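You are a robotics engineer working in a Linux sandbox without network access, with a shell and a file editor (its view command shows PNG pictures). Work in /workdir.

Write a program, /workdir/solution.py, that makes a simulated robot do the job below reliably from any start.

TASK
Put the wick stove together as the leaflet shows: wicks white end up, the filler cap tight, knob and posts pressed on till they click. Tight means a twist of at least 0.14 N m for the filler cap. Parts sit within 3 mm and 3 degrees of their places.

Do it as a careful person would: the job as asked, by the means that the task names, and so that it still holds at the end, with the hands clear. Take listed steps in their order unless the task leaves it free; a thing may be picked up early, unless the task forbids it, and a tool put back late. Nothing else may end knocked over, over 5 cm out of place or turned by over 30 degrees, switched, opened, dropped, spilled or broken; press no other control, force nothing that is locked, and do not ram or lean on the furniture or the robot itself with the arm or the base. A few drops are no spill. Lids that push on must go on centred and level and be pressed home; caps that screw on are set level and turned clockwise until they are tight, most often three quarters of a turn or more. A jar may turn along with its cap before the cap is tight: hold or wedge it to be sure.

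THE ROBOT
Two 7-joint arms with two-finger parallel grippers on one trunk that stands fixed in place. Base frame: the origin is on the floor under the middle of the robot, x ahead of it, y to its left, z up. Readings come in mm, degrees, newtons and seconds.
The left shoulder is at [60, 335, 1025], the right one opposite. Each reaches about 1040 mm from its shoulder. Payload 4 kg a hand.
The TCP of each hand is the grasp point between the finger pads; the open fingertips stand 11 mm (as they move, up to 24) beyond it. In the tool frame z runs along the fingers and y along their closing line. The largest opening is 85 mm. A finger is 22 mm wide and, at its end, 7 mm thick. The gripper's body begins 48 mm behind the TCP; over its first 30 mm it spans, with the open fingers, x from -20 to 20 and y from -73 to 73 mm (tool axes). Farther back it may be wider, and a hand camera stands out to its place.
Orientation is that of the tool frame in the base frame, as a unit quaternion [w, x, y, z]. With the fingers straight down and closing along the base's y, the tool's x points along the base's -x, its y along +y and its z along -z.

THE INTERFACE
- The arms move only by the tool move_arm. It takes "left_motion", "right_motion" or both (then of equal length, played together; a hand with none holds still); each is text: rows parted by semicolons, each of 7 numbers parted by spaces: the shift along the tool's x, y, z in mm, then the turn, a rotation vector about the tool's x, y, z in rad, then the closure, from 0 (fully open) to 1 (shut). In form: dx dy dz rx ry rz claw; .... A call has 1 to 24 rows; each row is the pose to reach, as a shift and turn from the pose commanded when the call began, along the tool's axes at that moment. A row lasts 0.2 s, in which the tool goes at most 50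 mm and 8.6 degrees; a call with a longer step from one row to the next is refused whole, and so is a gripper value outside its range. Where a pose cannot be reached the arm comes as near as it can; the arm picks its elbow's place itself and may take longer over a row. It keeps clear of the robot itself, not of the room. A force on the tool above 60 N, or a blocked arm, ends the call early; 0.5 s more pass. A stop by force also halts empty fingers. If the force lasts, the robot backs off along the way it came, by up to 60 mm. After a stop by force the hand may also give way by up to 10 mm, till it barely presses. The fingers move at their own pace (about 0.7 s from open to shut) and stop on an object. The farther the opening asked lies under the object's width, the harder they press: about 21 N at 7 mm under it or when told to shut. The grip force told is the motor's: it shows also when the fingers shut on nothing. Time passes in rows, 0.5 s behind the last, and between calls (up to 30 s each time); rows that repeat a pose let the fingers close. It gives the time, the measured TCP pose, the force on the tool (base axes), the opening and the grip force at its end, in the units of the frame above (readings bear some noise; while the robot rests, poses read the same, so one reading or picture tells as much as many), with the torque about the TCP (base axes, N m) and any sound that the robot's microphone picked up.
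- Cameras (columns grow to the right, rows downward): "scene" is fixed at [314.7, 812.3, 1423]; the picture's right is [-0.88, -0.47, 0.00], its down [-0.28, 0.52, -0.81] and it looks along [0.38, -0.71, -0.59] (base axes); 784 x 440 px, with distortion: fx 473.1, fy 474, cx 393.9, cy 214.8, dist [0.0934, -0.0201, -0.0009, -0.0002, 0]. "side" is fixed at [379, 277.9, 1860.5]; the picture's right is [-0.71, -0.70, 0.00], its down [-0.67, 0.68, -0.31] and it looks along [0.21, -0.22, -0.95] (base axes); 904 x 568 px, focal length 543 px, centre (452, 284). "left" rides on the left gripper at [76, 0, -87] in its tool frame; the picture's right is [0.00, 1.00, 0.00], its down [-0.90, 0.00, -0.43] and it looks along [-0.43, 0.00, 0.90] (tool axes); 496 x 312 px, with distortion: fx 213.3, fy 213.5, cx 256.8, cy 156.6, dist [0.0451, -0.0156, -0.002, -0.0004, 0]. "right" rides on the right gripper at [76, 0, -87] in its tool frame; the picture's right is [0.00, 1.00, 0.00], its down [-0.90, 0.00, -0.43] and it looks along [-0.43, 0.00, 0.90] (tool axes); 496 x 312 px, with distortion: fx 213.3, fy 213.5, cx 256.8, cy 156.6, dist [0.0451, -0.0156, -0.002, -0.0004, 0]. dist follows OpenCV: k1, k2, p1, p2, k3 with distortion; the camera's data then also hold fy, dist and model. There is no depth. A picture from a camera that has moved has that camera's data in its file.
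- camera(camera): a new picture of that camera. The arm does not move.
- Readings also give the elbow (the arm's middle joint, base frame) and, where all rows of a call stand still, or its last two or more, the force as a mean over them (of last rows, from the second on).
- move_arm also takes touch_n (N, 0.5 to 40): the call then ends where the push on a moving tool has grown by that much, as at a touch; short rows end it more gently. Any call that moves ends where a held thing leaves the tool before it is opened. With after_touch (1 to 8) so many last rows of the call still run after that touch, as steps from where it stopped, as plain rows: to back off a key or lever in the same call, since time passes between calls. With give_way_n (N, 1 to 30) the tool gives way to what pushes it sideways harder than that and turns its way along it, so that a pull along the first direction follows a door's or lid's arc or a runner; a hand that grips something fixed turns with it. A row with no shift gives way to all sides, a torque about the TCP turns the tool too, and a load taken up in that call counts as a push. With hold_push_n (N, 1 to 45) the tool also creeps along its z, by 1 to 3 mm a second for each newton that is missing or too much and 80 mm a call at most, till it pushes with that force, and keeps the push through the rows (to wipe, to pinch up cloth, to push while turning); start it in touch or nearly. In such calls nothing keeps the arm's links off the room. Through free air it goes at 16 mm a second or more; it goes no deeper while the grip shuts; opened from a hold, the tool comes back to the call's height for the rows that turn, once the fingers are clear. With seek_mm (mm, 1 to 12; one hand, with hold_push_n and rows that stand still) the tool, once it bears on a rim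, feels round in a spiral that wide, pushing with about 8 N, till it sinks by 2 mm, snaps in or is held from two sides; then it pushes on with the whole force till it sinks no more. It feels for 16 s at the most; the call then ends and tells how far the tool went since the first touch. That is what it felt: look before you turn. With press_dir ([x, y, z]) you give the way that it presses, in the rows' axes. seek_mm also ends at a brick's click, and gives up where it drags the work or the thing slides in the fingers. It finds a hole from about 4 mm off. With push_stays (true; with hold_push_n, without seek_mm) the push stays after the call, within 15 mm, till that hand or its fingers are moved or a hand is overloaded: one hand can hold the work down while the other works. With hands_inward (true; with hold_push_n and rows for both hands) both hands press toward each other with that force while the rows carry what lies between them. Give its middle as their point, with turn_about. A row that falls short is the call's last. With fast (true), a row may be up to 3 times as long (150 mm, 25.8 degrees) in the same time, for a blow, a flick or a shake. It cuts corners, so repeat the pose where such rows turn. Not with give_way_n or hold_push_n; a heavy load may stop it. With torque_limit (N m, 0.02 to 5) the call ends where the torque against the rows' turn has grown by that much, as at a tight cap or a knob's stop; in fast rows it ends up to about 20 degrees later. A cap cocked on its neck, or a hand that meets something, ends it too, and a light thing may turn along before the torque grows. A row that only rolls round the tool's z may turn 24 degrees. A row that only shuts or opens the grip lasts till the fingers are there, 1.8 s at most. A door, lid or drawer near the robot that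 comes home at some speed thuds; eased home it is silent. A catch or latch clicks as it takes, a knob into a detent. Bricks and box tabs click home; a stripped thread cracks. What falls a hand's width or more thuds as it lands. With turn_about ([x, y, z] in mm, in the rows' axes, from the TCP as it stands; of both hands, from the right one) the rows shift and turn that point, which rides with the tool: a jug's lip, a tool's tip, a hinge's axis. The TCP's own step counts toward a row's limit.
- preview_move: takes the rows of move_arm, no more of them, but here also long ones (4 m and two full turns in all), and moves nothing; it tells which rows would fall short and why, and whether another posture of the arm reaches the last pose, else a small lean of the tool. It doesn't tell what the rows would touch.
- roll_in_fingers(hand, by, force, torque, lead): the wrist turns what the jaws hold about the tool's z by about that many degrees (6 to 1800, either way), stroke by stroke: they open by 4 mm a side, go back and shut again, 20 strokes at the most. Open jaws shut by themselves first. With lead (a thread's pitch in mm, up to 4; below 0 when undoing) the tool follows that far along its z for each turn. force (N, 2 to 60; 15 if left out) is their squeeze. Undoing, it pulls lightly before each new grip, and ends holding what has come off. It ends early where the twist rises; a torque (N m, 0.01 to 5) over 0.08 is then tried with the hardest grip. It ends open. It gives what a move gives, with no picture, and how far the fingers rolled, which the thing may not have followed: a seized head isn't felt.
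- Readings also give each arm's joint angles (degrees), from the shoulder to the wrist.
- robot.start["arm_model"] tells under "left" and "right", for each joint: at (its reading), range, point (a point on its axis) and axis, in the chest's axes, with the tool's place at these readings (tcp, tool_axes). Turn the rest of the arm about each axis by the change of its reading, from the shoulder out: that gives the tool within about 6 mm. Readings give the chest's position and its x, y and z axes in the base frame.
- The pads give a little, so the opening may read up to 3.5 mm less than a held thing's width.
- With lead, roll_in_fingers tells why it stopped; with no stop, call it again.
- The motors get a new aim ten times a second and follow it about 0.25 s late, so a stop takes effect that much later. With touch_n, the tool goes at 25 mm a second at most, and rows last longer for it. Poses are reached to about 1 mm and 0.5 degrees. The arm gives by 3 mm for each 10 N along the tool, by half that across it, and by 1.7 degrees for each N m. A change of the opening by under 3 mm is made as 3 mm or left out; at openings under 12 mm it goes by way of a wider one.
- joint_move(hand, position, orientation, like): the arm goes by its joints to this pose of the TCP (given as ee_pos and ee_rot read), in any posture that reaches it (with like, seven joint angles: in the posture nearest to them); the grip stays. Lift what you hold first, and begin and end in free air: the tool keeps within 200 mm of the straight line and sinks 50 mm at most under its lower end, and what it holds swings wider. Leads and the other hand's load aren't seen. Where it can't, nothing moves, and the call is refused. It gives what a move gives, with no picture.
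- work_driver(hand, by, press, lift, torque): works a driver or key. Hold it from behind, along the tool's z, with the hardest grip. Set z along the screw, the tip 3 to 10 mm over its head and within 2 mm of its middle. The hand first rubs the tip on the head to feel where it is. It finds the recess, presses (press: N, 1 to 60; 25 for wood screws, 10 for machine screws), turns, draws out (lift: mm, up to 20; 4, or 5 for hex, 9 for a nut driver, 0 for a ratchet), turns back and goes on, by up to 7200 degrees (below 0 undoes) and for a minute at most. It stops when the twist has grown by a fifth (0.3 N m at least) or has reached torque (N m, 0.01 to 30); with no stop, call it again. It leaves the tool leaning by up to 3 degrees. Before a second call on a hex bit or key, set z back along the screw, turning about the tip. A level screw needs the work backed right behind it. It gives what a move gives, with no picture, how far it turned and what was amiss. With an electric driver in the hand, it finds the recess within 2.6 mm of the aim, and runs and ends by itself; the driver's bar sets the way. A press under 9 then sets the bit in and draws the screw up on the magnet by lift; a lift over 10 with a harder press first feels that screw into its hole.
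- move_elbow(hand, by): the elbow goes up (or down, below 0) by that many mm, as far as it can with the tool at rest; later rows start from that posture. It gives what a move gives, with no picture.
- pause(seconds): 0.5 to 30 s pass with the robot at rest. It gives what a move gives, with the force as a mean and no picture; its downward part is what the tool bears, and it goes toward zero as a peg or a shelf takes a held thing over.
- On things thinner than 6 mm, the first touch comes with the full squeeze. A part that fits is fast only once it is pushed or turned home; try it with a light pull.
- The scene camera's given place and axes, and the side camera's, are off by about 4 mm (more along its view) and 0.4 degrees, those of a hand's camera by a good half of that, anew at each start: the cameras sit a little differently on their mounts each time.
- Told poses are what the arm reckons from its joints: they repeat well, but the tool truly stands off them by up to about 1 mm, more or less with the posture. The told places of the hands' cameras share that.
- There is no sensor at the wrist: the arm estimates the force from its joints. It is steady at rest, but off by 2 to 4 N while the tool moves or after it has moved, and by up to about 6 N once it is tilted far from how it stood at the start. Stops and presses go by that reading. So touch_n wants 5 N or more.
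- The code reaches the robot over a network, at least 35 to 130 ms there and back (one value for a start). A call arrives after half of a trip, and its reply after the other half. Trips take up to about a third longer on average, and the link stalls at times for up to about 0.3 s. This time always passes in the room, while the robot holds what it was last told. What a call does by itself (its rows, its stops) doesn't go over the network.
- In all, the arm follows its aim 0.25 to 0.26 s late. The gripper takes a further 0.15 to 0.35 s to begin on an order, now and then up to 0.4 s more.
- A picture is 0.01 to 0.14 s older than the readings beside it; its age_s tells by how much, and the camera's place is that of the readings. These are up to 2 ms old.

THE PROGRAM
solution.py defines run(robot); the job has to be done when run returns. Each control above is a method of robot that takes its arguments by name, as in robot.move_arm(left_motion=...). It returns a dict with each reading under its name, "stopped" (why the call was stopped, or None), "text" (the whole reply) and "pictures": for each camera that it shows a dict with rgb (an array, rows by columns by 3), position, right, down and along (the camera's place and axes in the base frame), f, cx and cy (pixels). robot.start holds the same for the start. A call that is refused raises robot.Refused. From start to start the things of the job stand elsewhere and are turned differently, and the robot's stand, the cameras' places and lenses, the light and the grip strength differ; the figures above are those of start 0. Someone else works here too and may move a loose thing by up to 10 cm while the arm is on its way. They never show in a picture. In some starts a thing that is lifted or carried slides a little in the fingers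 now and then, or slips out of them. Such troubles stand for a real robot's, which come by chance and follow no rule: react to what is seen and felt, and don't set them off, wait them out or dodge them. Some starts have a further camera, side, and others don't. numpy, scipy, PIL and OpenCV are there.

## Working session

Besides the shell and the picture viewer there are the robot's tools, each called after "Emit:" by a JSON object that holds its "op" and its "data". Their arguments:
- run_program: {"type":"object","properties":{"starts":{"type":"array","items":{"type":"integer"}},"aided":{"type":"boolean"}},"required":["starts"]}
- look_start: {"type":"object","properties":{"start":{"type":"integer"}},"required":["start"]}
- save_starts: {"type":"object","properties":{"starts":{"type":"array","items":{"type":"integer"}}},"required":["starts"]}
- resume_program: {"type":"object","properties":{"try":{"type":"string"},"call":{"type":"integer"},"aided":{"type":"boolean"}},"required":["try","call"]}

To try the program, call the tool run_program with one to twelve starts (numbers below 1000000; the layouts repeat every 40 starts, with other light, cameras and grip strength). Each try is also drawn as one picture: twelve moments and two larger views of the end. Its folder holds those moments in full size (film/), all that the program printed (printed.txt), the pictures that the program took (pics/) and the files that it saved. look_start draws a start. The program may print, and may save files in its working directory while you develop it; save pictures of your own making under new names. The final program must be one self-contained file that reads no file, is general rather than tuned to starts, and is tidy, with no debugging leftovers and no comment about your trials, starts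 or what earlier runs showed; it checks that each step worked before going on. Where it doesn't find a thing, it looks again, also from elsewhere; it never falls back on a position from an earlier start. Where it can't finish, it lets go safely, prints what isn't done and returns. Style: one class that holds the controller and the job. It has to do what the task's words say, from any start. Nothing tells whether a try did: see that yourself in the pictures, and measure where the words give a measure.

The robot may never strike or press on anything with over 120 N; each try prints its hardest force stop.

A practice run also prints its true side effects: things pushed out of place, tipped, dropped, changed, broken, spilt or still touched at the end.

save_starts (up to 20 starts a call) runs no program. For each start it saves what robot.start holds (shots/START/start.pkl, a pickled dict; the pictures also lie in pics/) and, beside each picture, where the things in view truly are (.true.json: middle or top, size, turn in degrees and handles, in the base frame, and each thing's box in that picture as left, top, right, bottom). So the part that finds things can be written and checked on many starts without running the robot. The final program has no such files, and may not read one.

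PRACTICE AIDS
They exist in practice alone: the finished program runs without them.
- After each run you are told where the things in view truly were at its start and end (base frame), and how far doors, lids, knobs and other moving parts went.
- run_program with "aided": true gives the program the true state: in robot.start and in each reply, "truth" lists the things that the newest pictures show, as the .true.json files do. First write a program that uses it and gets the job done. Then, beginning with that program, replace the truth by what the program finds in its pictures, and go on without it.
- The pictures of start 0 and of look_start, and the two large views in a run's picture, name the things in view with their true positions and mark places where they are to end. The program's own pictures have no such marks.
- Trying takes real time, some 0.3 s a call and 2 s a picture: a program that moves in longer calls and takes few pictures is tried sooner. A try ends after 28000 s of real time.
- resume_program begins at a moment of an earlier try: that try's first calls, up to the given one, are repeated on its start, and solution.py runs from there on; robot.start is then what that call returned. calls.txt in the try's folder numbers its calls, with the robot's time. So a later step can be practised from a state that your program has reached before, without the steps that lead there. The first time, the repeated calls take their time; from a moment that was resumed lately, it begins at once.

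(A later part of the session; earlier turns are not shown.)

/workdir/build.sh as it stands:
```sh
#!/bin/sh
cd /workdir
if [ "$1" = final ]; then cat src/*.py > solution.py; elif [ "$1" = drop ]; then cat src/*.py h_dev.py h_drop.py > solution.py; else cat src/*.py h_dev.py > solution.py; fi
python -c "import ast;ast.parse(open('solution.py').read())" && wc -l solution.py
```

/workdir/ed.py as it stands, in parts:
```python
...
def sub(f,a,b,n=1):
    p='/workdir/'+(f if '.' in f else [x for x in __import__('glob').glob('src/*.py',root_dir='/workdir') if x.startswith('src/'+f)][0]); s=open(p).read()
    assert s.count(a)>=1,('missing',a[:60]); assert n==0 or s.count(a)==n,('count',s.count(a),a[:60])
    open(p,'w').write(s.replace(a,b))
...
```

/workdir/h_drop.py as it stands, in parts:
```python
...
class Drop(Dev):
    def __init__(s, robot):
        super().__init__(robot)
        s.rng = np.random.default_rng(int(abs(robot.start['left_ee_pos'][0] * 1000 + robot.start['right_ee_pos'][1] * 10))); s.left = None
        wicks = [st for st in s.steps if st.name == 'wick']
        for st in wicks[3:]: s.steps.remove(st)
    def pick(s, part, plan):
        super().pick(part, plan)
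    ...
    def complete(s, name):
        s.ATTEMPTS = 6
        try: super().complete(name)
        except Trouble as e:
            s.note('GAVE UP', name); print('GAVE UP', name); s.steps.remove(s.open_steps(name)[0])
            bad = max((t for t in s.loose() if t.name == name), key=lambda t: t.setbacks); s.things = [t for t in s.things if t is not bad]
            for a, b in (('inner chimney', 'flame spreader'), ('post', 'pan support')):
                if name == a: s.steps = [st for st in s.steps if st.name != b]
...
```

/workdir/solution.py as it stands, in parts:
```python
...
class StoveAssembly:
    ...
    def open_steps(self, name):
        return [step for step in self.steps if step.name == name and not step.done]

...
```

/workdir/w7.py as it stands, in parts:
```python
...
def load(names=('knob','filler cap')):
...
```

```bash
cd /workdir && cat src/f_plan.py
```

```text
# ------------------------------------------------------------------ planning

HOVER = 45      # how far behind its grasp a hand takes a last look
MARGIN = 16     # the least gap at which a hand and its load pass things


def room(tools, opening, things, horizon=70):
    """How near the hand comes to any of the things, at each tool pose."""
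    hand = hand_model(round(opening))
    return (separation(things, apply(tools, hand.points), horizon) - hand.room).min(-1)


def crowding(gaps):
    """What it costs to pass things at these gaps."""
    return np.where(gaps < 0.6, np.inf, (np.maximum(7 - gaps, 0) / 6) ** 2)


def effort(arm, tools, rise=0):
    """What it costs an arm to reach tool poses and to rise from them."""
    across = np.maximum(-arm.side * tools[..., 1, 3] - 100, 0) / 200
    return (strain(arm.shoulder, tools) + strain(arm.shoulder, shift(z=rise) @ tools)) / 2 + across ** 4


@lru_cache(maxsize=None)
def holds(name):
    """The ways to hold a part: the tool's poses in its frame, their grips, costs, levers and fingers' corners."""
    part, found = make_thing(name, np.eye(4)), []
    for grip in part.shape.grips:
        tip = fingertip(grip.width)
        pads = [(0, grip.depth), (0, grip.depth / 2), (0, 1)]
        pads += [(side * (11 - inset), inset) for inset in (5.5, 3.6, 2.1) for side in (-1, 1)]
        ways = np.array([(anchor, x, depth, pitch, flip) for anchor, (x, depth), pitch, flip in product(
            grip.anchors, pads, range(-180, 180, 15), (0, 180) if grip.x or grip.y else (0,))])
        anchor, x, depth, pitch, flip = ways.T
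        tools = (turn(z=grip.yaw) @ shift(grip.x, grip.y, anchor) @ turn(z=flip) @ turn(y=pitch) @ DOWN
                 @ shift(-x, 0, depth - tip))
        heights = np.arange(grip.low, grip.high) + 0.5
        on_pad = apply(inv(tools) @ turn(z=grip.yaw), grid([grip.x], [grip.y], heights))
        touching = (abs(on_pad[..., 0]) <= 11) & (on_pad[..., 2] <= tip)
        contact = np.maximum(touching.sum(1), 0.1)
        cost = (8 / np.minimum(contact, 22) + np.minimum(abs(pitch), 45) / (45 if grip.y else 90)
                + abs(anchor - grip.anchors[0]) / 60 + abs(x) / 25 + (grip.depth - depth) / (10 if grip.y else 40))
        if part.shape.rod:
            slant = angle((tools @ CAMERA)[:, :3, 3], UP)
            cost += part.shape.height / 110 * np.maximum(1 - slant / 12, 0)      # the camera can't see its foot
        lever = abs(touching @ heights / contact - part.shape.middle[2]) * part.shape.height / 150 / contact
        corners = np.concatenate([grid([-11, 11], np.array([-1, 1]) * (grip.width / 2 + out), [tip - back])
                                  for out, back in ((4, 0), (16, 6), (35, 38))])
        for k in np.nonzero((contact >= 4) & (room(tools, grip.width + 6, [part]) > 0))[0]:
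            found.append(Record(tool=tools[k], grip=grip, cost=cost[k], lever=lever[k], corners=corners))
    return found


def cheapest(costs, extra):
    """The index with the least total cost, and that cost; `extra` is asked for as few indices as need be."""
    best = None, np.inf
    order = np.argsort(costs)
    for batch in np.split(order, range(6, len(order), 6)):
        batch = batch[costs[batch] < best[1]]
        if not len(batch):
            break
        totals = costs[batch] + extra(batch)
        best = min(best, (batch[totals.argmin()], totals.min()), key=lambda pair: pair[1])
    return best


def squared_up(thing):
    """A thing's pose; if it is round, turned about its axis so that its y is level."""
    if thing.shape.spin:
        return thing.pose
    x, y, _ = thing.pose[2, :3]
    return thing.pose @ turn(z=np.degrees(np.arctan2(y, x)))


def grasp_options(arms, thing, turns, goals, tolls, obstacles):
    """For each arm and hold, the tool poses at which a thing may be taken and set down, and what each costs."""
    shape, ways = thing.shape, holds(thing.name)
    held, corners = (np.array(column)[:, None] for column in zip(*((way.tool, way.corners) for way in ways)))
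    for arm, end in product(arms, [np.eye(4)] + [shape.flip] * shape.reversible):
        pose = squared_up(thing) @ end
        tools = pose @ turns @ held, goals @ held
        costs = [effort(arm, tools[0], HOVER + 15), effort(arm, tools[1], shape.rise + 10) + tolls]
        for cost, poses in zip(costs, tools):
            k, spin = np.nonzero(np.isfinite(cost))
            gaps = separation(obstacles, apply(poses[k, spin], corners[k, 0]), 1).min(1)
            cost[k, spin] += np.where(gaps < 0.6, np.inf, 0)
        lean = max(np.hypot(*pose[:2, 2]), np.hypot(*goals[:, :2, 2].T).max())
        for k, way in enumerate(ways):
            base = way.cost + lean * way.lever + 0.3 * arm.parked
            yield Record(bound=base + costs[0][k].min() + costs[1][k].min(), base=base, arm=arm, pose=pose,
                         grip=way.grip, picks=tools[0][k], places=tools[1][k], costs=[cost[k] for cost in costs])


def transfers(arms, thing, targets, tolls, drops, obstacles):
    """The ways to take a thing and to let it go at one of the heights `drops` over a target, the best first.

    Each target costs its toll.
    """
    turns = turn(z=np.arange(0, 360, thing.shape.spin or 15))
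    which, heights, spins = grid(range(len(targets)), drops, range(len(turns))).T
    goals, tolls = np.array(targets)[which] @ turns[spins], np.array(tolls)[which] + heights / 30
    options = grasp_options(arms, thing, turns, shift(z=heights) @ goals, tolls, obstacles)
    backs, ready = shift(z=-np.array([0, HOVER / 2, HOVER])), []
    for option in sorted((option for option in options if option.bound < np.inf), key=lambda one: one.bound)[:300]:
        while ready and ready[0].cost <= option.bound:
            yield ready.pop(0)
        grip, here = option.grip, make_thing(thing.name, option.pose)

        def near_pick(opening):
            return lambda k: np.maximum(
                crowding(room(option.picks[k, None] @ backs, opening, obstacles).min(1)),
                crowding(4 + room(option.picks[k, None] @ backs, opening, [here]).min(1)))

        def near_place(k):
            tools = option.places[k, None]
            path = np.concatenate([tools @ backs, shift(z=np.array([15, 35])) @ tools], 1)
            return crowding(room(path, grip.release, obstacles).min(1))

        (pick, pick_cost), opening = min(
            ((cheapest(option.costs[0] + 0.6 * (spare < 16), near_pick(grip.width + spare)), grip.width + spare)
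             for spare in (16, 9)), key=lambda pair: pair[0][1])
        place, place_cost = cheapest(option.costs[1], near_place) if pick is not None else (None, 0)
        if place is not None:
            ready.append(Record(cost=option.base + pick_cost + place_cost, arm=option.arm, grip=grip, opening=opening,
                                pose=option.pose, grasp=inv(option.pose) @ option.picks[pick], drop=heights[place],
                                goal=goals[place] @ inv(turns[pick])))
            ready.sort(key=lambda plan: plan.cost)
    yield from ready


def plan_transfer(arms, thing, targets, tolls, drops, obstacles):
    """The best of those ways for which the whole route is within the arm's reach."""
    for plan in islice(transfers(arms, thing, targets, tolls, drops, obstacles), 12):
        start, goal = plan.pose @ plan.grasp, shift(z=thing.shape.rise) @ plan.goal @ plan.grasp
        load = apply(inv(plan.grasp), thing.shape.points)
        route = plan_route(plan.arm, start, goal, plan.grip.width, load, obstacles)
        if strain(plan.arm.shoulder, route).max() < np.inf:
            return plan
    return None


def plan_look(arms, target, distance, obstacles, slant=30, unlike=(), axis=None):
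    """The arm and tool pose from which to look at the middle of some points.

    The view differs from earlier ones, most from the last, and shows an end of the axis if one is given.
    """
    yaw, pitch, roll = grid(np.arange(0, 360, 15), np.arange(-10, 61, 10), [-20, 0, 20]).T
    tools = turn(z=yaw) @ turn(y=pitch) @ turn(x=roll) @ DOWN
    rays = (tools @ CAMERA)[:, :3, :3] @ unit(np.array([0, -0.14, 1]))
    eyes = target.mean(0) - distance * rays
    tools[:, :3, 3] = eyes - (tools @ CAMERA)[:, :3, 3]
    costs = (angle(rays, -UP) - slant) ** 2 / 400 + abs(roll) / 100 + abs(yaw - 180) / (30 * slant)
    for view, least in zip(unlike[::-1], (50, 30, 30)):
        costs += np.maximum(least - angle(rays, target.mean(0) - view.eye), 0) ** 2 / 200
    if axis is not None:
        costs += 8 * np.maximum(0.55 - abs(rays @ axis), 0)

    def extra(batch):
        shown = [unblocked(target, np.ones(len(target), bool), eye, obstacles).mean() for eye in eyes[batch]]
        return crowding(room(tools[batch], OPEN, obstacles, 90) - 22) + 6 * (1 - np.array(shown))

    choices = [(cheapest(costs + effort(arm, tools, 40) + 0.8 * arm.parked, extra), arm) for arm in arms]
    (index, cost), arm = min(choices, key=lambda choice: choice[0][1])
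    return (arm, tools[index]) if np.isfinite(cost) else None


def plan_showing(arm, pose, obstacles):
    """The nearest place beside a pose at which the hand's camera sees its rod's foot against a plain ground."""
    load = arm.load
    offsets = grid(span(-40, 40, 5), span(-40, 40, 5), [0])
    tool = pose @ inv(load.hold)
    rims = [apply(thing.pose, points) for thing in obstacles for points in [thing.shape.edges[:, :3]] + [
        apply(solid.pose, ring(solid.outer, solid.high)[:, :3]) for solid in thing.shape.solids if solid.round]]
    ray = unit((pose - tool @ arm.mount)[:3, 3])
    gaps = norm(np.cross(np.concatenate(rims) - pose[:3, 3] - offsets[:, None], ray), axis=-1).min(1)
    costs = np.maximum(13 - gaps, 0) / 2 + norm(offsets, axis=1) / 30 + effort(arm, shift(*offsets.T) @ tool).clip(0, 9)

    def extra(batch):
        ways = shift(*(offsets[batch, None] * span(0.2, 1, 0.2)[:, None]).transpose(2, 0, 1))
        gaps = np.minimum(room(ways @ tool, load.grip.width, obstacles),
                          clearance(load.part.shape, ways @ pose, obstacles))
        return crowding(gaps.min(1) - 3).clip(0, 20)

    return shift(*offsets[cheapest(costs, extra)[0]]) @ pose


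def coordinates(arm, tool):
    """A tool pose as place, lean and roll, the roll counted so that the wrist never winds up."""
    lean = swing(-UP, tool[:3, 2])
    x, y, _ = -(inv(lean) @ tool)[:3, 0]
    out = tool[:3, 3] - WRIST * tool[:3, 2] - arm.shoulder
    bearing = np.degrees(np.arctan2(out[1], out[0]))
    return np.r_[tool[:3, 3], rotation_vector(lean)[:2], (np.degrees(np.arctan2(y, x)) - bearing) % 360 + bearing]


def interpolate(arm, waypoints, step, twist=7.5):
    """Tool poses after the first waypoint along all the others, at most `step` mm and `twist` degrees apart."""
    marks = np.array([coordinates(arm, tool) for tool in waypoints])
    legs = np.diff(marks, axis=0)
    rows = np.maximum(norm(legs[:, :3], axis=1) / step, norm(legs[:, 3:], axis=1) / twist)
    reached = np.r_[0, np.cumsum(rows + 1e-6)]
    x, y, z, lean_x, lean_y, roll = (np.interp(span(0, reached[-1], 1)[1:], reached, values) for values in marks.T)
    return shift(x, y, z) @ turn(lean_x, lean_y) @ turn(z=roll) @ DOWN


def plan_route(arm, start, goal, opening, load, obstacles, floor=0, margin=MARGIN):
    """Poses from over the start to over the goal that keep hand and load off all things and over the floor."""
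    hand = hand_model(round(opening))
    body, needs = np.concatenate([hand.points, load]), np.r_[hand.room, np.zeros(len(load))] + margin
    ceiling = max(map(top, obstacles))

    def lifted(*detour):
        tools = np.concatenate([[start], interpolate(arm, [start, *detour, goal], 20, 10)])
        points = apply(tools, body)
        lowest = (points[..., 2] - needs).min(1)
        least = np.maximum(floor - lowest, 0)
        lifts = np.maximum(ceiling - lowest, least)
        sinking = lifts > least
        while sinking.any():
            gaps = (separation(obstacles, points[sinking] + lifts[sinking, None, None] * UP, 130) - needs).min(1)
            lifts[sinking] = np.maximum(lifts[sinking] - np.maximum(gaps + 4, 0), least[sinking])
            sinking[sinking] = (gaps > 0) & (lifts[sinking] > least[sinking])
        lifts = ndimage.maximum_filter1d(lifts, 3)
        for first, last in combinations(range(len(lifts)), 2):
            between = slice(first, last + 1)
            lifts[between] = np.maximum(lifts[between], np.linspace(lifts[first], lifts[last], last - first + 1))
        return shift(z=lifts) @ tools

    def cost(tools):
        return tools[:, 2, 3].max() + 1.6 * len(tools) + 40 * strain(arm.shoulder, tools, 8).max()

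    routes = [lifted()]
    climbs = routes[0][:, 2, 3].max() > routes[0][[0, -1], 2, 3].max() + 30
    if (climbs and len(load)) or strain(arm.shoulder, routes[0]).max() > 1:
        direct, aside = interpolate(arm, [start, goal], 25), unit(np.cross(UP, goal[:3, 3] - start[:3, 3]))
        routes += [lifted(shift(*(off * aside)) @ direct[round(part * (len(direct) - 1))])
                   for part, off in product((0.4, 0.8, 1), (-160, -100, 100, 160))]
    return min(routes, key=cost)
```

```bash
cd /workdir && python - <<'E'
from ed import sub
sub('h_drop.py', "        for st in wicks[3:]: s.steps.remove(st)\n", "        s.steps = [st for st in s.steps if not any(st is w for w in wicks[3:])]\n")
sub('h_drop.py', "s.steps.remove(s.open_steps(name)[0])", "gone = s.open_steps(name)[0]; s.steps = [st for st in s.steps if st is not gone]")
E
./build.sh drop
python - <<'E'
import pickle, os, glob
os.makedirs('/tmp/smoke',exist_ok=True); os.chdir('/tmp/smoke')
ns={}; exec(open('/workdir/solution.py').read(), ns)
class R:
    start=pickle.load(open(sorted(glob.glob('/workdir/shots/*/start.pkl'))[0],'rb'))
    class Refused(Exception): pass
d=ns['Dev'](R()); print([s.name for s in d.steps])
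E
cat /workdir/src/e_search.py
```

```text
1856 solution.py
['knob', 'filler cap', 'wick', 'wick', 'wick', 'inner chimney', 'flame spreader', 'outer chimney', 'heat shield', 'post', 'post', 'post', 'pan support']


# ------------------------------------------------------------------ finding things

def board_colour(views):
    """The colour of the largest bright surface in the views; if it is burnt out, its hue is taken from its shade."""
    pixels = np.concatenate([view.image[view.free] for view in views]) + 1
    low, high = np.percentile(pixels[:, 2], [76, 92])
    white = np.median(pixels[(pixels[:, 2] >= low) & (pixels[:, 2] <= high)], axis=0)
    same_hue = np.ptp(np.log(pixels / white), axis=1) < 0.2
    shade = pixels[same_hue & (pixels.max(1) < 240) & (pixels[:, 2] > 0.7 * white[2])]
    if white.max() > 245 and len(shade) > 100:
        white = np.median(shade / shade[:, 2:], axis=0) * white[2]
    return white


def shows_table(view, bench):
    """The pixels that have the table behind them rather than the room."""
    table = bench.shape.solids[-1]
    low, high = apply(bench.pose, np.array([table.low, table.high]))
    rows, columns = np.indices(view.free.shape)
    rays = np.dstack([columns, rows, 1 + 0 * rows]) @ (view.pose[:3, :3] @ inv(view.lens)).T
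    spots = view.eye + rays * (view.eye[2] - high[2]) / np.maximum(-rays[..., 2:], 1e-3)
    return ((spots > low) & (spots < high))[..., :2].all(2)


def colour_map(view, colour):
    """How well each pixel matches a colour, from 0 to 1."""
    if colour not in view.maps:
        r, g, b = np.log((cv2.GaussianBlur(view.image, (0, 0), 0.7) + 8) / (view.white + 8)).transpose(2, 0, 1)
        misses = [sum(((value - value.clip(*limits)) / scale) ** 2 for value, limits, scale
                      in zip((r - g, b - g, (r + g + b) / 3), ranges, (0.06, 0.06, 0.15)))
                  for ranges in COLOURS[colour]]
        view.maps[colour] = (view.trust * np.exp(-np.min(misses, axis=0))).astype(np.float16)
    return view.maps[colour]


def change_map(view):
    """How much each pixel differs from an earlier picture from the same place, from 0 to 1."""
    if "change" not in view.maps:
        old, level = view.before
        step = np.outer(view.eye - old.eye, UP) / (level - view.eye[2])
        warp = old.lens @ old.pose[:3, :3].T @ (np.eye(3) + step) @ view.pose[:3, :3] @ inv(view.lens)
        then = cv2.warpPerspective(old.tone, warp, view.free.shape[::-1], flags=cv2.INTER_CUBIC | cv2.WARP_INVERSE_MAP)
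        now, then = (cv2.GaussianBlur(tone, (0, 0), 0.8) for tone in (view.tone, then))
        noise = np.median(norm(now - then - cv2.blur(now - then, (15, 15)), axis=2)[view.free])
        broad = cv2.medianBlur((128 + 2 * (now - then)).clip(0, 255).astype(np.uint8), 19) / np.float32(2) - 64
        slope = norm(np.hypot(*np.gradient(then, axis=(0, 1))), axis=2)
        change = np.maximum(norm(now - then - broad, axis=2) - 1.5 * noise - 0.4 * slope, 0)
        view.maps["change"] = change / (change + 2 * noise + 2)
    return view.maps["change"]


def sheen_map(view):
    """How much bluer each pixel is than its surroundings, from 0 to 1: steel that lies flat mirrors the ceiling."""
    if "sheen" not in view.maps:
        blue = (128 + 2 * cv2.GaussianBlur(view.tone[..., 2] - view.tone[..., 0], (0, 0), 0.7)).clip(0, 255)
        excess = np.maximum(blue - cv2.medianBlur(blue.astype(np.uint8), 23) - 6, 0)
        view.maps["sheen"] = excess / (excess + 25)
    return view.maps["sheen"]


def cue_map(shape, view):
    """What gives a thing away: its main colour or, for a thin shiny rod, that it wasn't there before."""
    if shape.rod:
        return change_map(view) if view.before else None
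    return colour_map(view, shape.colour)


def fresh_cue_map(shape, view, known):
    """The cue, played down where a known thing of the same colour accounts for it."""
    weight = np.ones(view.free.shape, np.float32)
    for thing in known:
        if thing.shape.colour == shape.colour and not (shape.rod or thing.shape.rod or thing.shape.level):
            pixels = project(view, apply(thing.pose, thing.shape.points)).clip(-5000, 5000)
            cv2.fillConvexPoly(weight, cv2.convexHull(pixels.astype(np.int32)), 0.5)
    return weight * cue_map(shape, view)


def edge_map(view, spread):
    """How clearly there is an edge near each pixel, from 0 to 1, for eight directions of its normal."""
    if spread not in view.maps:
        dx, dy = (ndimage.gaussian_filter(view.tone, (0.8, 0.8, 0), order) for order in ((0, 1, 0), (1, 0, 0)))
        slopes = [norm(dx * x + dy * y, axis=2) for x, y in zip(*np.float32(polar(1, np.arange(0, 180, 22.5))))]
        grain = cv2.GaussianBlur(np.min(slopes, axis=0), (0, 0), 4)
        layers = []
        for k, slope in enumerate(slopes):
            contrast = np.maximum(slope - slopes[k - 4] - 1.6 * grain, 0)
            layer = contrast / (contrast + 1.5 + cv2.GaussianBlur(slope, (0, 0), 4))
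            wide = cv2.dilate(layer, np.ones((2 * spread + 1,) * 2, np.uint8))
            layers.append((layer + cv2.GaussianBlur(wide, (0, 0), 0.4 + spread / 2) * 2) / 3)
        view.maps[spread] = np.dstack(layers).astype(np.float16)
    return view.maps[spread]


def coverage(points, views, maps, blockers=()):
    """The mean of one map per view over the places where the views show some points."""
    total, count = 0, 0
    for view, values in zip(views, maps):
        if values is not None:
            index = pixel_index(view, project(view, points))
            shown = unblocked(points, view.free[index], view.eye, blockers)
            total, count = total + (values[index] * shown).sum(-1, float), count + shown.sum(-1)
    return total / (count + 0.4 * points.shape[-2])


def evidence(shape, poses, views, spread=0, blockers=(), stride=1):
    """How well the pictures bear out a model at each pose: its edges, weighed by its cue."""
    found, expected = 0, 0
    for view in views:
        edges = outline(shape, poses, view, blockers, stride)
        layer = np.round(np.arctan2(edges.normals[..., 1], edges.normals[..., 0]) / np.pi * 8).astype(int) % 8
        found += (edge_map(view, spread)[(*pixel_index(view, edges.pixels), layer)] * edges.lengths).sum(-1)
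        expected += (edges.lengths.sum(-1) + 0.5 * edges.exposed + 0.5 * edges.whole / len(views)) / 2
    if shape.rod:
        steel = apply(poses, line((0, 0, 0), (0, 0, shape.solids[0].high), 3)[:, :3])
        found *= 1 + coverage(steel, views, [sheen_map(view) for view in views], blockers) * (1 - poses[..., 2, 2] ** 2)
    maps = [cue_map(shape, view) for view in views]
    if all(values is None for values in maps):
        return found / expected
    cue = coverage(apply(poses, shape.spots[::stride]), views, maps, blockers)
    return found / expected * (2 * cue if shape.rod else 0.25 + 0.9 * cue)


def presence(shape, pose, views, known):
    """How well close views bear out a thing at one pose. A wick in a hole differs from the hole by its white end."""
    score = evidence(shape, pose, views, 0, known)
    if shape.solids[-1].colour == "cotton":
        end = apply(pose, grid([-2, 0, 2], [-2, 0, 2], [shape.height]))
        score *= 0.6 + 1.6 * coverage(end, views, [colour_map(view, "cotton") for view in views], known)
    return score


def try_hole(shape, hole, views, known):
    """The pose of a rod that would stand in a hole, and how well close views bear it out."""
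    pose = fitted(shape, hole, views, [1, 1, 0.5, 1.5, 1.5, 0.1], blockers=known)
    return pose, presence(shape, pose, views, known)


def proposals(shape, views, low, high, turns, known):
    """For each orientation, the poses at which most of the model's main colour stands out in the views.

    Its middle lies between low and high in x and y, its lowest point between them in z.
    """
    cell = shape.cell
    pad = int(shape.radius / cell) + 2
    count = np.ceil((high - low) / cell).astype(int) + 1
    lowest = apply(turns, shape.points - shape.middle)[..., 2].min(1)
    spots = apply(turns, shape.spots - shape.middle) - lowest[:, None, None] * UP
    steps = np.round(spots / cell).astype(int) + [pad, pad, 0]
    size = count + [2 * pad, 2 * pad, steps[..., 2].max()]
    views = [view for view in views if view.before or not shape.rod]
    maps, volume = [fresh_cue_map(shape, view, known) for view in views], np.zeros(np.roll(size, 1), np.float32)
    for z, layer in enumerate(volume):
        cells = low + cell * (grid(np.arange(size[0]), np.arange(size[1]), [z]) - [pad, pad, 0]).reshape(*size[:2], 3)
        layer[:] = coverage(cells[:, :, None], views, maps)
        around, busy = ndimage.gaussian_filter(layer, 3), layer > 0.1
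        layer[busy] *= separation(known, cells[busy], 1) > 0
        layer -= 0.7 * around
    poses = []
    for rotation, offsets, foot in zip(turns, steps, lowest):
        match = sum(volume[z:z + count[2], x:x + count[0], y:y + count[1]] for x, y, z in offsets)
        best = match.max(0)
        x, y = np.nonzero(best == ndimage.maximum_filter(best, 5))
        top = np.argsort(-best[x, y])[:2 + 600 // len(turns)]
        places = low + cell * np.c_[x[top], y[top], match[:, x[top], y[top]].argmax(0)] - foot * UP
        poses.append(shift(*places.T) @ rotation @ shift(*-shape.middle))
    return np.concatenate(poses)


def distinct(shape, poses, scores, count):
    """The best poses that differ from one another, not all in one place."""
    marks = apply(poses, shape.middle + np.array([[0, 0, 0], [0, 0, 20], [20 * bool(shape.spin), 0, 0]]))
    scores, chosen = scores.copy(), []
    while len(chosen) < count and scores.max() > 0:
        chosen.append(scores.argmax())
        gaps = norm(marks - marks[chosen[-1]], axis=2)
        scores *= np.where(gaps.max(1) < 9, 0, np.where(gaps[:, 0] < 40, 0.94, 1))
    return poses[chosen]


def clearance(shape, poses, known):
    """The gap between a thing and the nearest known one; below 0 where they overlap."""
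    return separation(known, apply(poses, np.concatenate([shape.edges[::2, :3], shape.spots])), 12).min(-1)


def footing(shape, poses, known):
    """1 where a thing stands or lies on something; less where it leans, floats, sinks in or is off the table."""
    lean = shape.radius * np.radians((angle(poses[..., :3, 2], UP) + 45) % 90 - 45)
    upright = 1 / (1 + (lean / 75) ** 2)
    if not known:
        return upright
    gap = clearance(shape, poses, known)
    off = separation(known, apply(poses, shape.middle[None]) - 300 * UP, 1)[..., 0] > 0
    return upright * (0.5 + 0.5 / (1 + (gap / np.where(gap > 0, 8, 6)) ** 2)) * np.where(off, 0.5, 1)


def steadiness(shape, pose, known):
    """1 where a thing has its middle over what it touches; less where it would topple."""
    points = apply(pose, np.concatenate([shape.edges[:, :3], shape.points]))
    gaps = separation(known, points, 20)
    contacts = (points - apply(pose, shape.middle[None]))[gaps < gaps.min() + 2.5, :2]
    overhang = max(0, (contacts @ np.array(polar(1, np.arange(0, 360, 15)))).min(0).max())
    return 0.7 + 0.3 / (1 + (5 * overhang / shape.radius) ** 2)


def climb(shape, poses, views, known):
    """Better each pose by trying others around it, in ever smaller steps."""
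    random = np.random.default_rng(0)
    lean = min(14, np.degrees(1.5 * shape.cell / shape.radius))
    size = np.array([shape.cell] * 3 + [lean * (not shape.level)] * 2 + [lean])
    for scale, spread in ((1, 2), (0.8, 2), (0.6, 1), (0.4, 1), (0.3, 1)):
        steps = (random.normal(size=(50, 6)) * size * scale * (np.arange(50) > 0)[:, None]).T
        tries = poses[:, None] @ shift(*shape.middle) @ shift(*steps[:3]) @ turn(*steps[3:]) @ shift(*-shape.middle)
        scores = [evidence(shape, some, views, spread, stride=2) * footing(shape, some, known)
                  for some in np.split(tries, range(4, len(tries), 4))]
        poses = tries[np.arange(len(poses)), np.concatenate(scores).argmax(1)]
    return poses


def laid_down(shape, pose, known):
    """The nearest pose in which a thing stands or lies flat on what is under it."""
    axis = pose[:3, 2]
    flat = np.sign(axis[2]) * UP if abs(axis[2]) > 0.7 else axis * [1, 1, 0]
    centre = shift(*apply(pose, shape.middle[None])[0])
    pose = centre @ swing(axis, flat) @ inv(centre) @ pose
    heights = shift(z=np.arange(9, -9, -0.5)) @ pose
    return heights[np.argmax(clearance(shape, heights, known) < 0.25)]


def settle(shape, pose, views, known, flat):
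    """Fit a rough pose to the pictures, flat on its support or at any lean, and find its turn about its axis."""
    sigma = [5, 5, 0.1 if known else 5, 0.01, 0.01, 8] if flat else [5, 5, 5, 10, 10, 10]
    if flat and known:
        pose = laid_down(shape, pose, known)
    pose = fitted(shape, pose, views, sigma, blockers=known)
    if shape.spin:
        turned = pose @ turn(z=np.arange(0, shape.spin, 2))
        pose = fitted(shape, turned[evidence(shape, turned, views, 1).argmax()], views, sigma, blockers=known)
    return right_way_round(shape, pose, views, known) if shape.rod else pose


def right_way_round(shape, pose, views, known):
    """Slide a rod along its axis, either end first, to where its ends match the pictures best."""
    ends = np.array([np.eye(4), shape.flip])
    poses = (pose @ shift(z=np.arange(-24, 25))[:, None] @ ends).reshape(-1, 4, 4)
    scores = evidence(shape, poses, views, 0, known) * footing(shape, poses, known) * (1 + 0.2 * poses[:, 2, 2])
    blueness = [view.tone[..., 2] - view.tone[..., 0] for view in views]
    body, top = (coverage(apply(poses, skin(solid, 2.5, inset=True)), views, blueness, known) for solid in shape.solids)
    if shape.solids[1].colour == "cotton":
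        scores *= 1 + np.tanh((body - top) / 20) * (1 - poses[:, 2, 2] ** 2)
    return poses[scores.argmax()]


def glint(pose, view):
    """How much the brightest spot near a post's pin outshines what lies before and behind it along the axis."""
    across = unit(np.cross(pose[:3, 2], view.eye - pose[:3, 3]))
    pixels = project(view, apply(pose, grid([0], [0], range(148, 171))) + np.arange(-4, 5)[:, None, None] * across)
    grey = cv2.remap(view.image, pixels.astype(np.float32), None, cv2.INTER_LINEAR).mean(-1)
    runs = np.lib.stride_tricks.sliding_window_view(np.log(grey + 30), 13, axis=1)
    excess = runs[..., 6] - np.maximum(runs[..., :6].min(-1), runs[..., 7:].min(-1))
    return excess.max() * view.free[pixel_index(view, pixels)].all()


def wrong_way_round(shape, pose, views, known):
    """Whether a thing is likely the other way up.

    A knob or cap is, if the end that should be hollow looks plain or the other one hollow.
    Other things whose ends differ hardly ever stand on their heads.
    """
    if not shape.mouth:
        return pose[2, 2] < -0.9 and not (shape.reversible or shape.rod)
    vote = 0
    for view, (z, outward) in product(views, ((0, -1), (shape.height, 1))):
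        face = apply(pose, skin(tube(shape.mouth, z, z), 1.5))
        facing = outward * pose[:3, 2] @ unit(view.eye - face.mean(0))
        index = pixel_index(view, project(view, face))
        if facing > 0.25 and unblocked(face, view.free[index], view.eye, known).all():
            dark, bright = np.percentile(view.image[index].max(1) + 10, [8, 75])
            vote += outward * facing * (0.78 - dark / bright)
    return vote > 0


def search(shape, views, low, high, known, sockets=(), decoys=(), guess=None):
    """The pose of a thing that the views bear out best, and how well they do.

    It rests on something in the region from low to high, or sits in one of the sockets.
    Decoys are places where it has been looked for in vain.
    """
    def likelihood(poses):
        misses = sum(norm(apply(poses, shape.middle[None])[..., 0, :] - decoy, axis=-1) < 25 for decoy in decoys)
        return footing(shape, poses, known) * 0.7 ** misses

    axes = directions(15)
    axes = axes[axes[:, 2] > -0.1] if shape.reversible else axes
    turns = turn(z=np.arange(0, shape.spin, shape.spin / 36)) if shape.level else swing(UP, axes)
    poses = proposals(shape, views, np.array(low, float), np.array(high, float), turns, known)
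    scores = [evidence(shape, some, views, 2, stride=2) * likelihood(some) for some in np.array_split(poses, 8)]
    poses = distinct(shape, poses, np.concatenate(scores) + 1e-6, 16)
    poses = climb(shape, poses, views, known)
    poses = distinct(shape, poses, evidence(shape, poses, views, 1) * likelihood(poses) + 1e-6, 6)
    if not (shape.level or shape.reversible or shape.rod):
        poses = np.concatenate([poses, poses[:2] @ shape.flip])
    if guess is not None:
        poses = np.concatenate([poses, [guess]])
    if shape.mouth:
        centre = shift(*apply(poses[0], shape.middle[None])[0])
        poses = np.concatenate([poses, centre @ swing(UP, directions(30)) @ shift(*-shape.middle)])
    found = []
    for pose, flat in product(poses, [True] if shape.level else [True, False]):
        pose = settle(shape, pose, views, known, flat)
        odds = likelihood(pose) * (1 if flat else 0.95 * steadiness(shape, pose, known))
        odds *= 0.7 if wrong_way_round(shape, pose, views, known) else 1
        found.append((pose, odds * evidence(shape, pose, views, 0, known)))
    for pose in sockets:
        pose = fitted(shape, pose, views, [1.5, 1.5, 2, 1, 1, 1], blockers=known)
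        found.append((pose, 1.05 * evidence(shape, pose, views, 0, known)))
    return max(found, key=lambda pair: pair[1])
```

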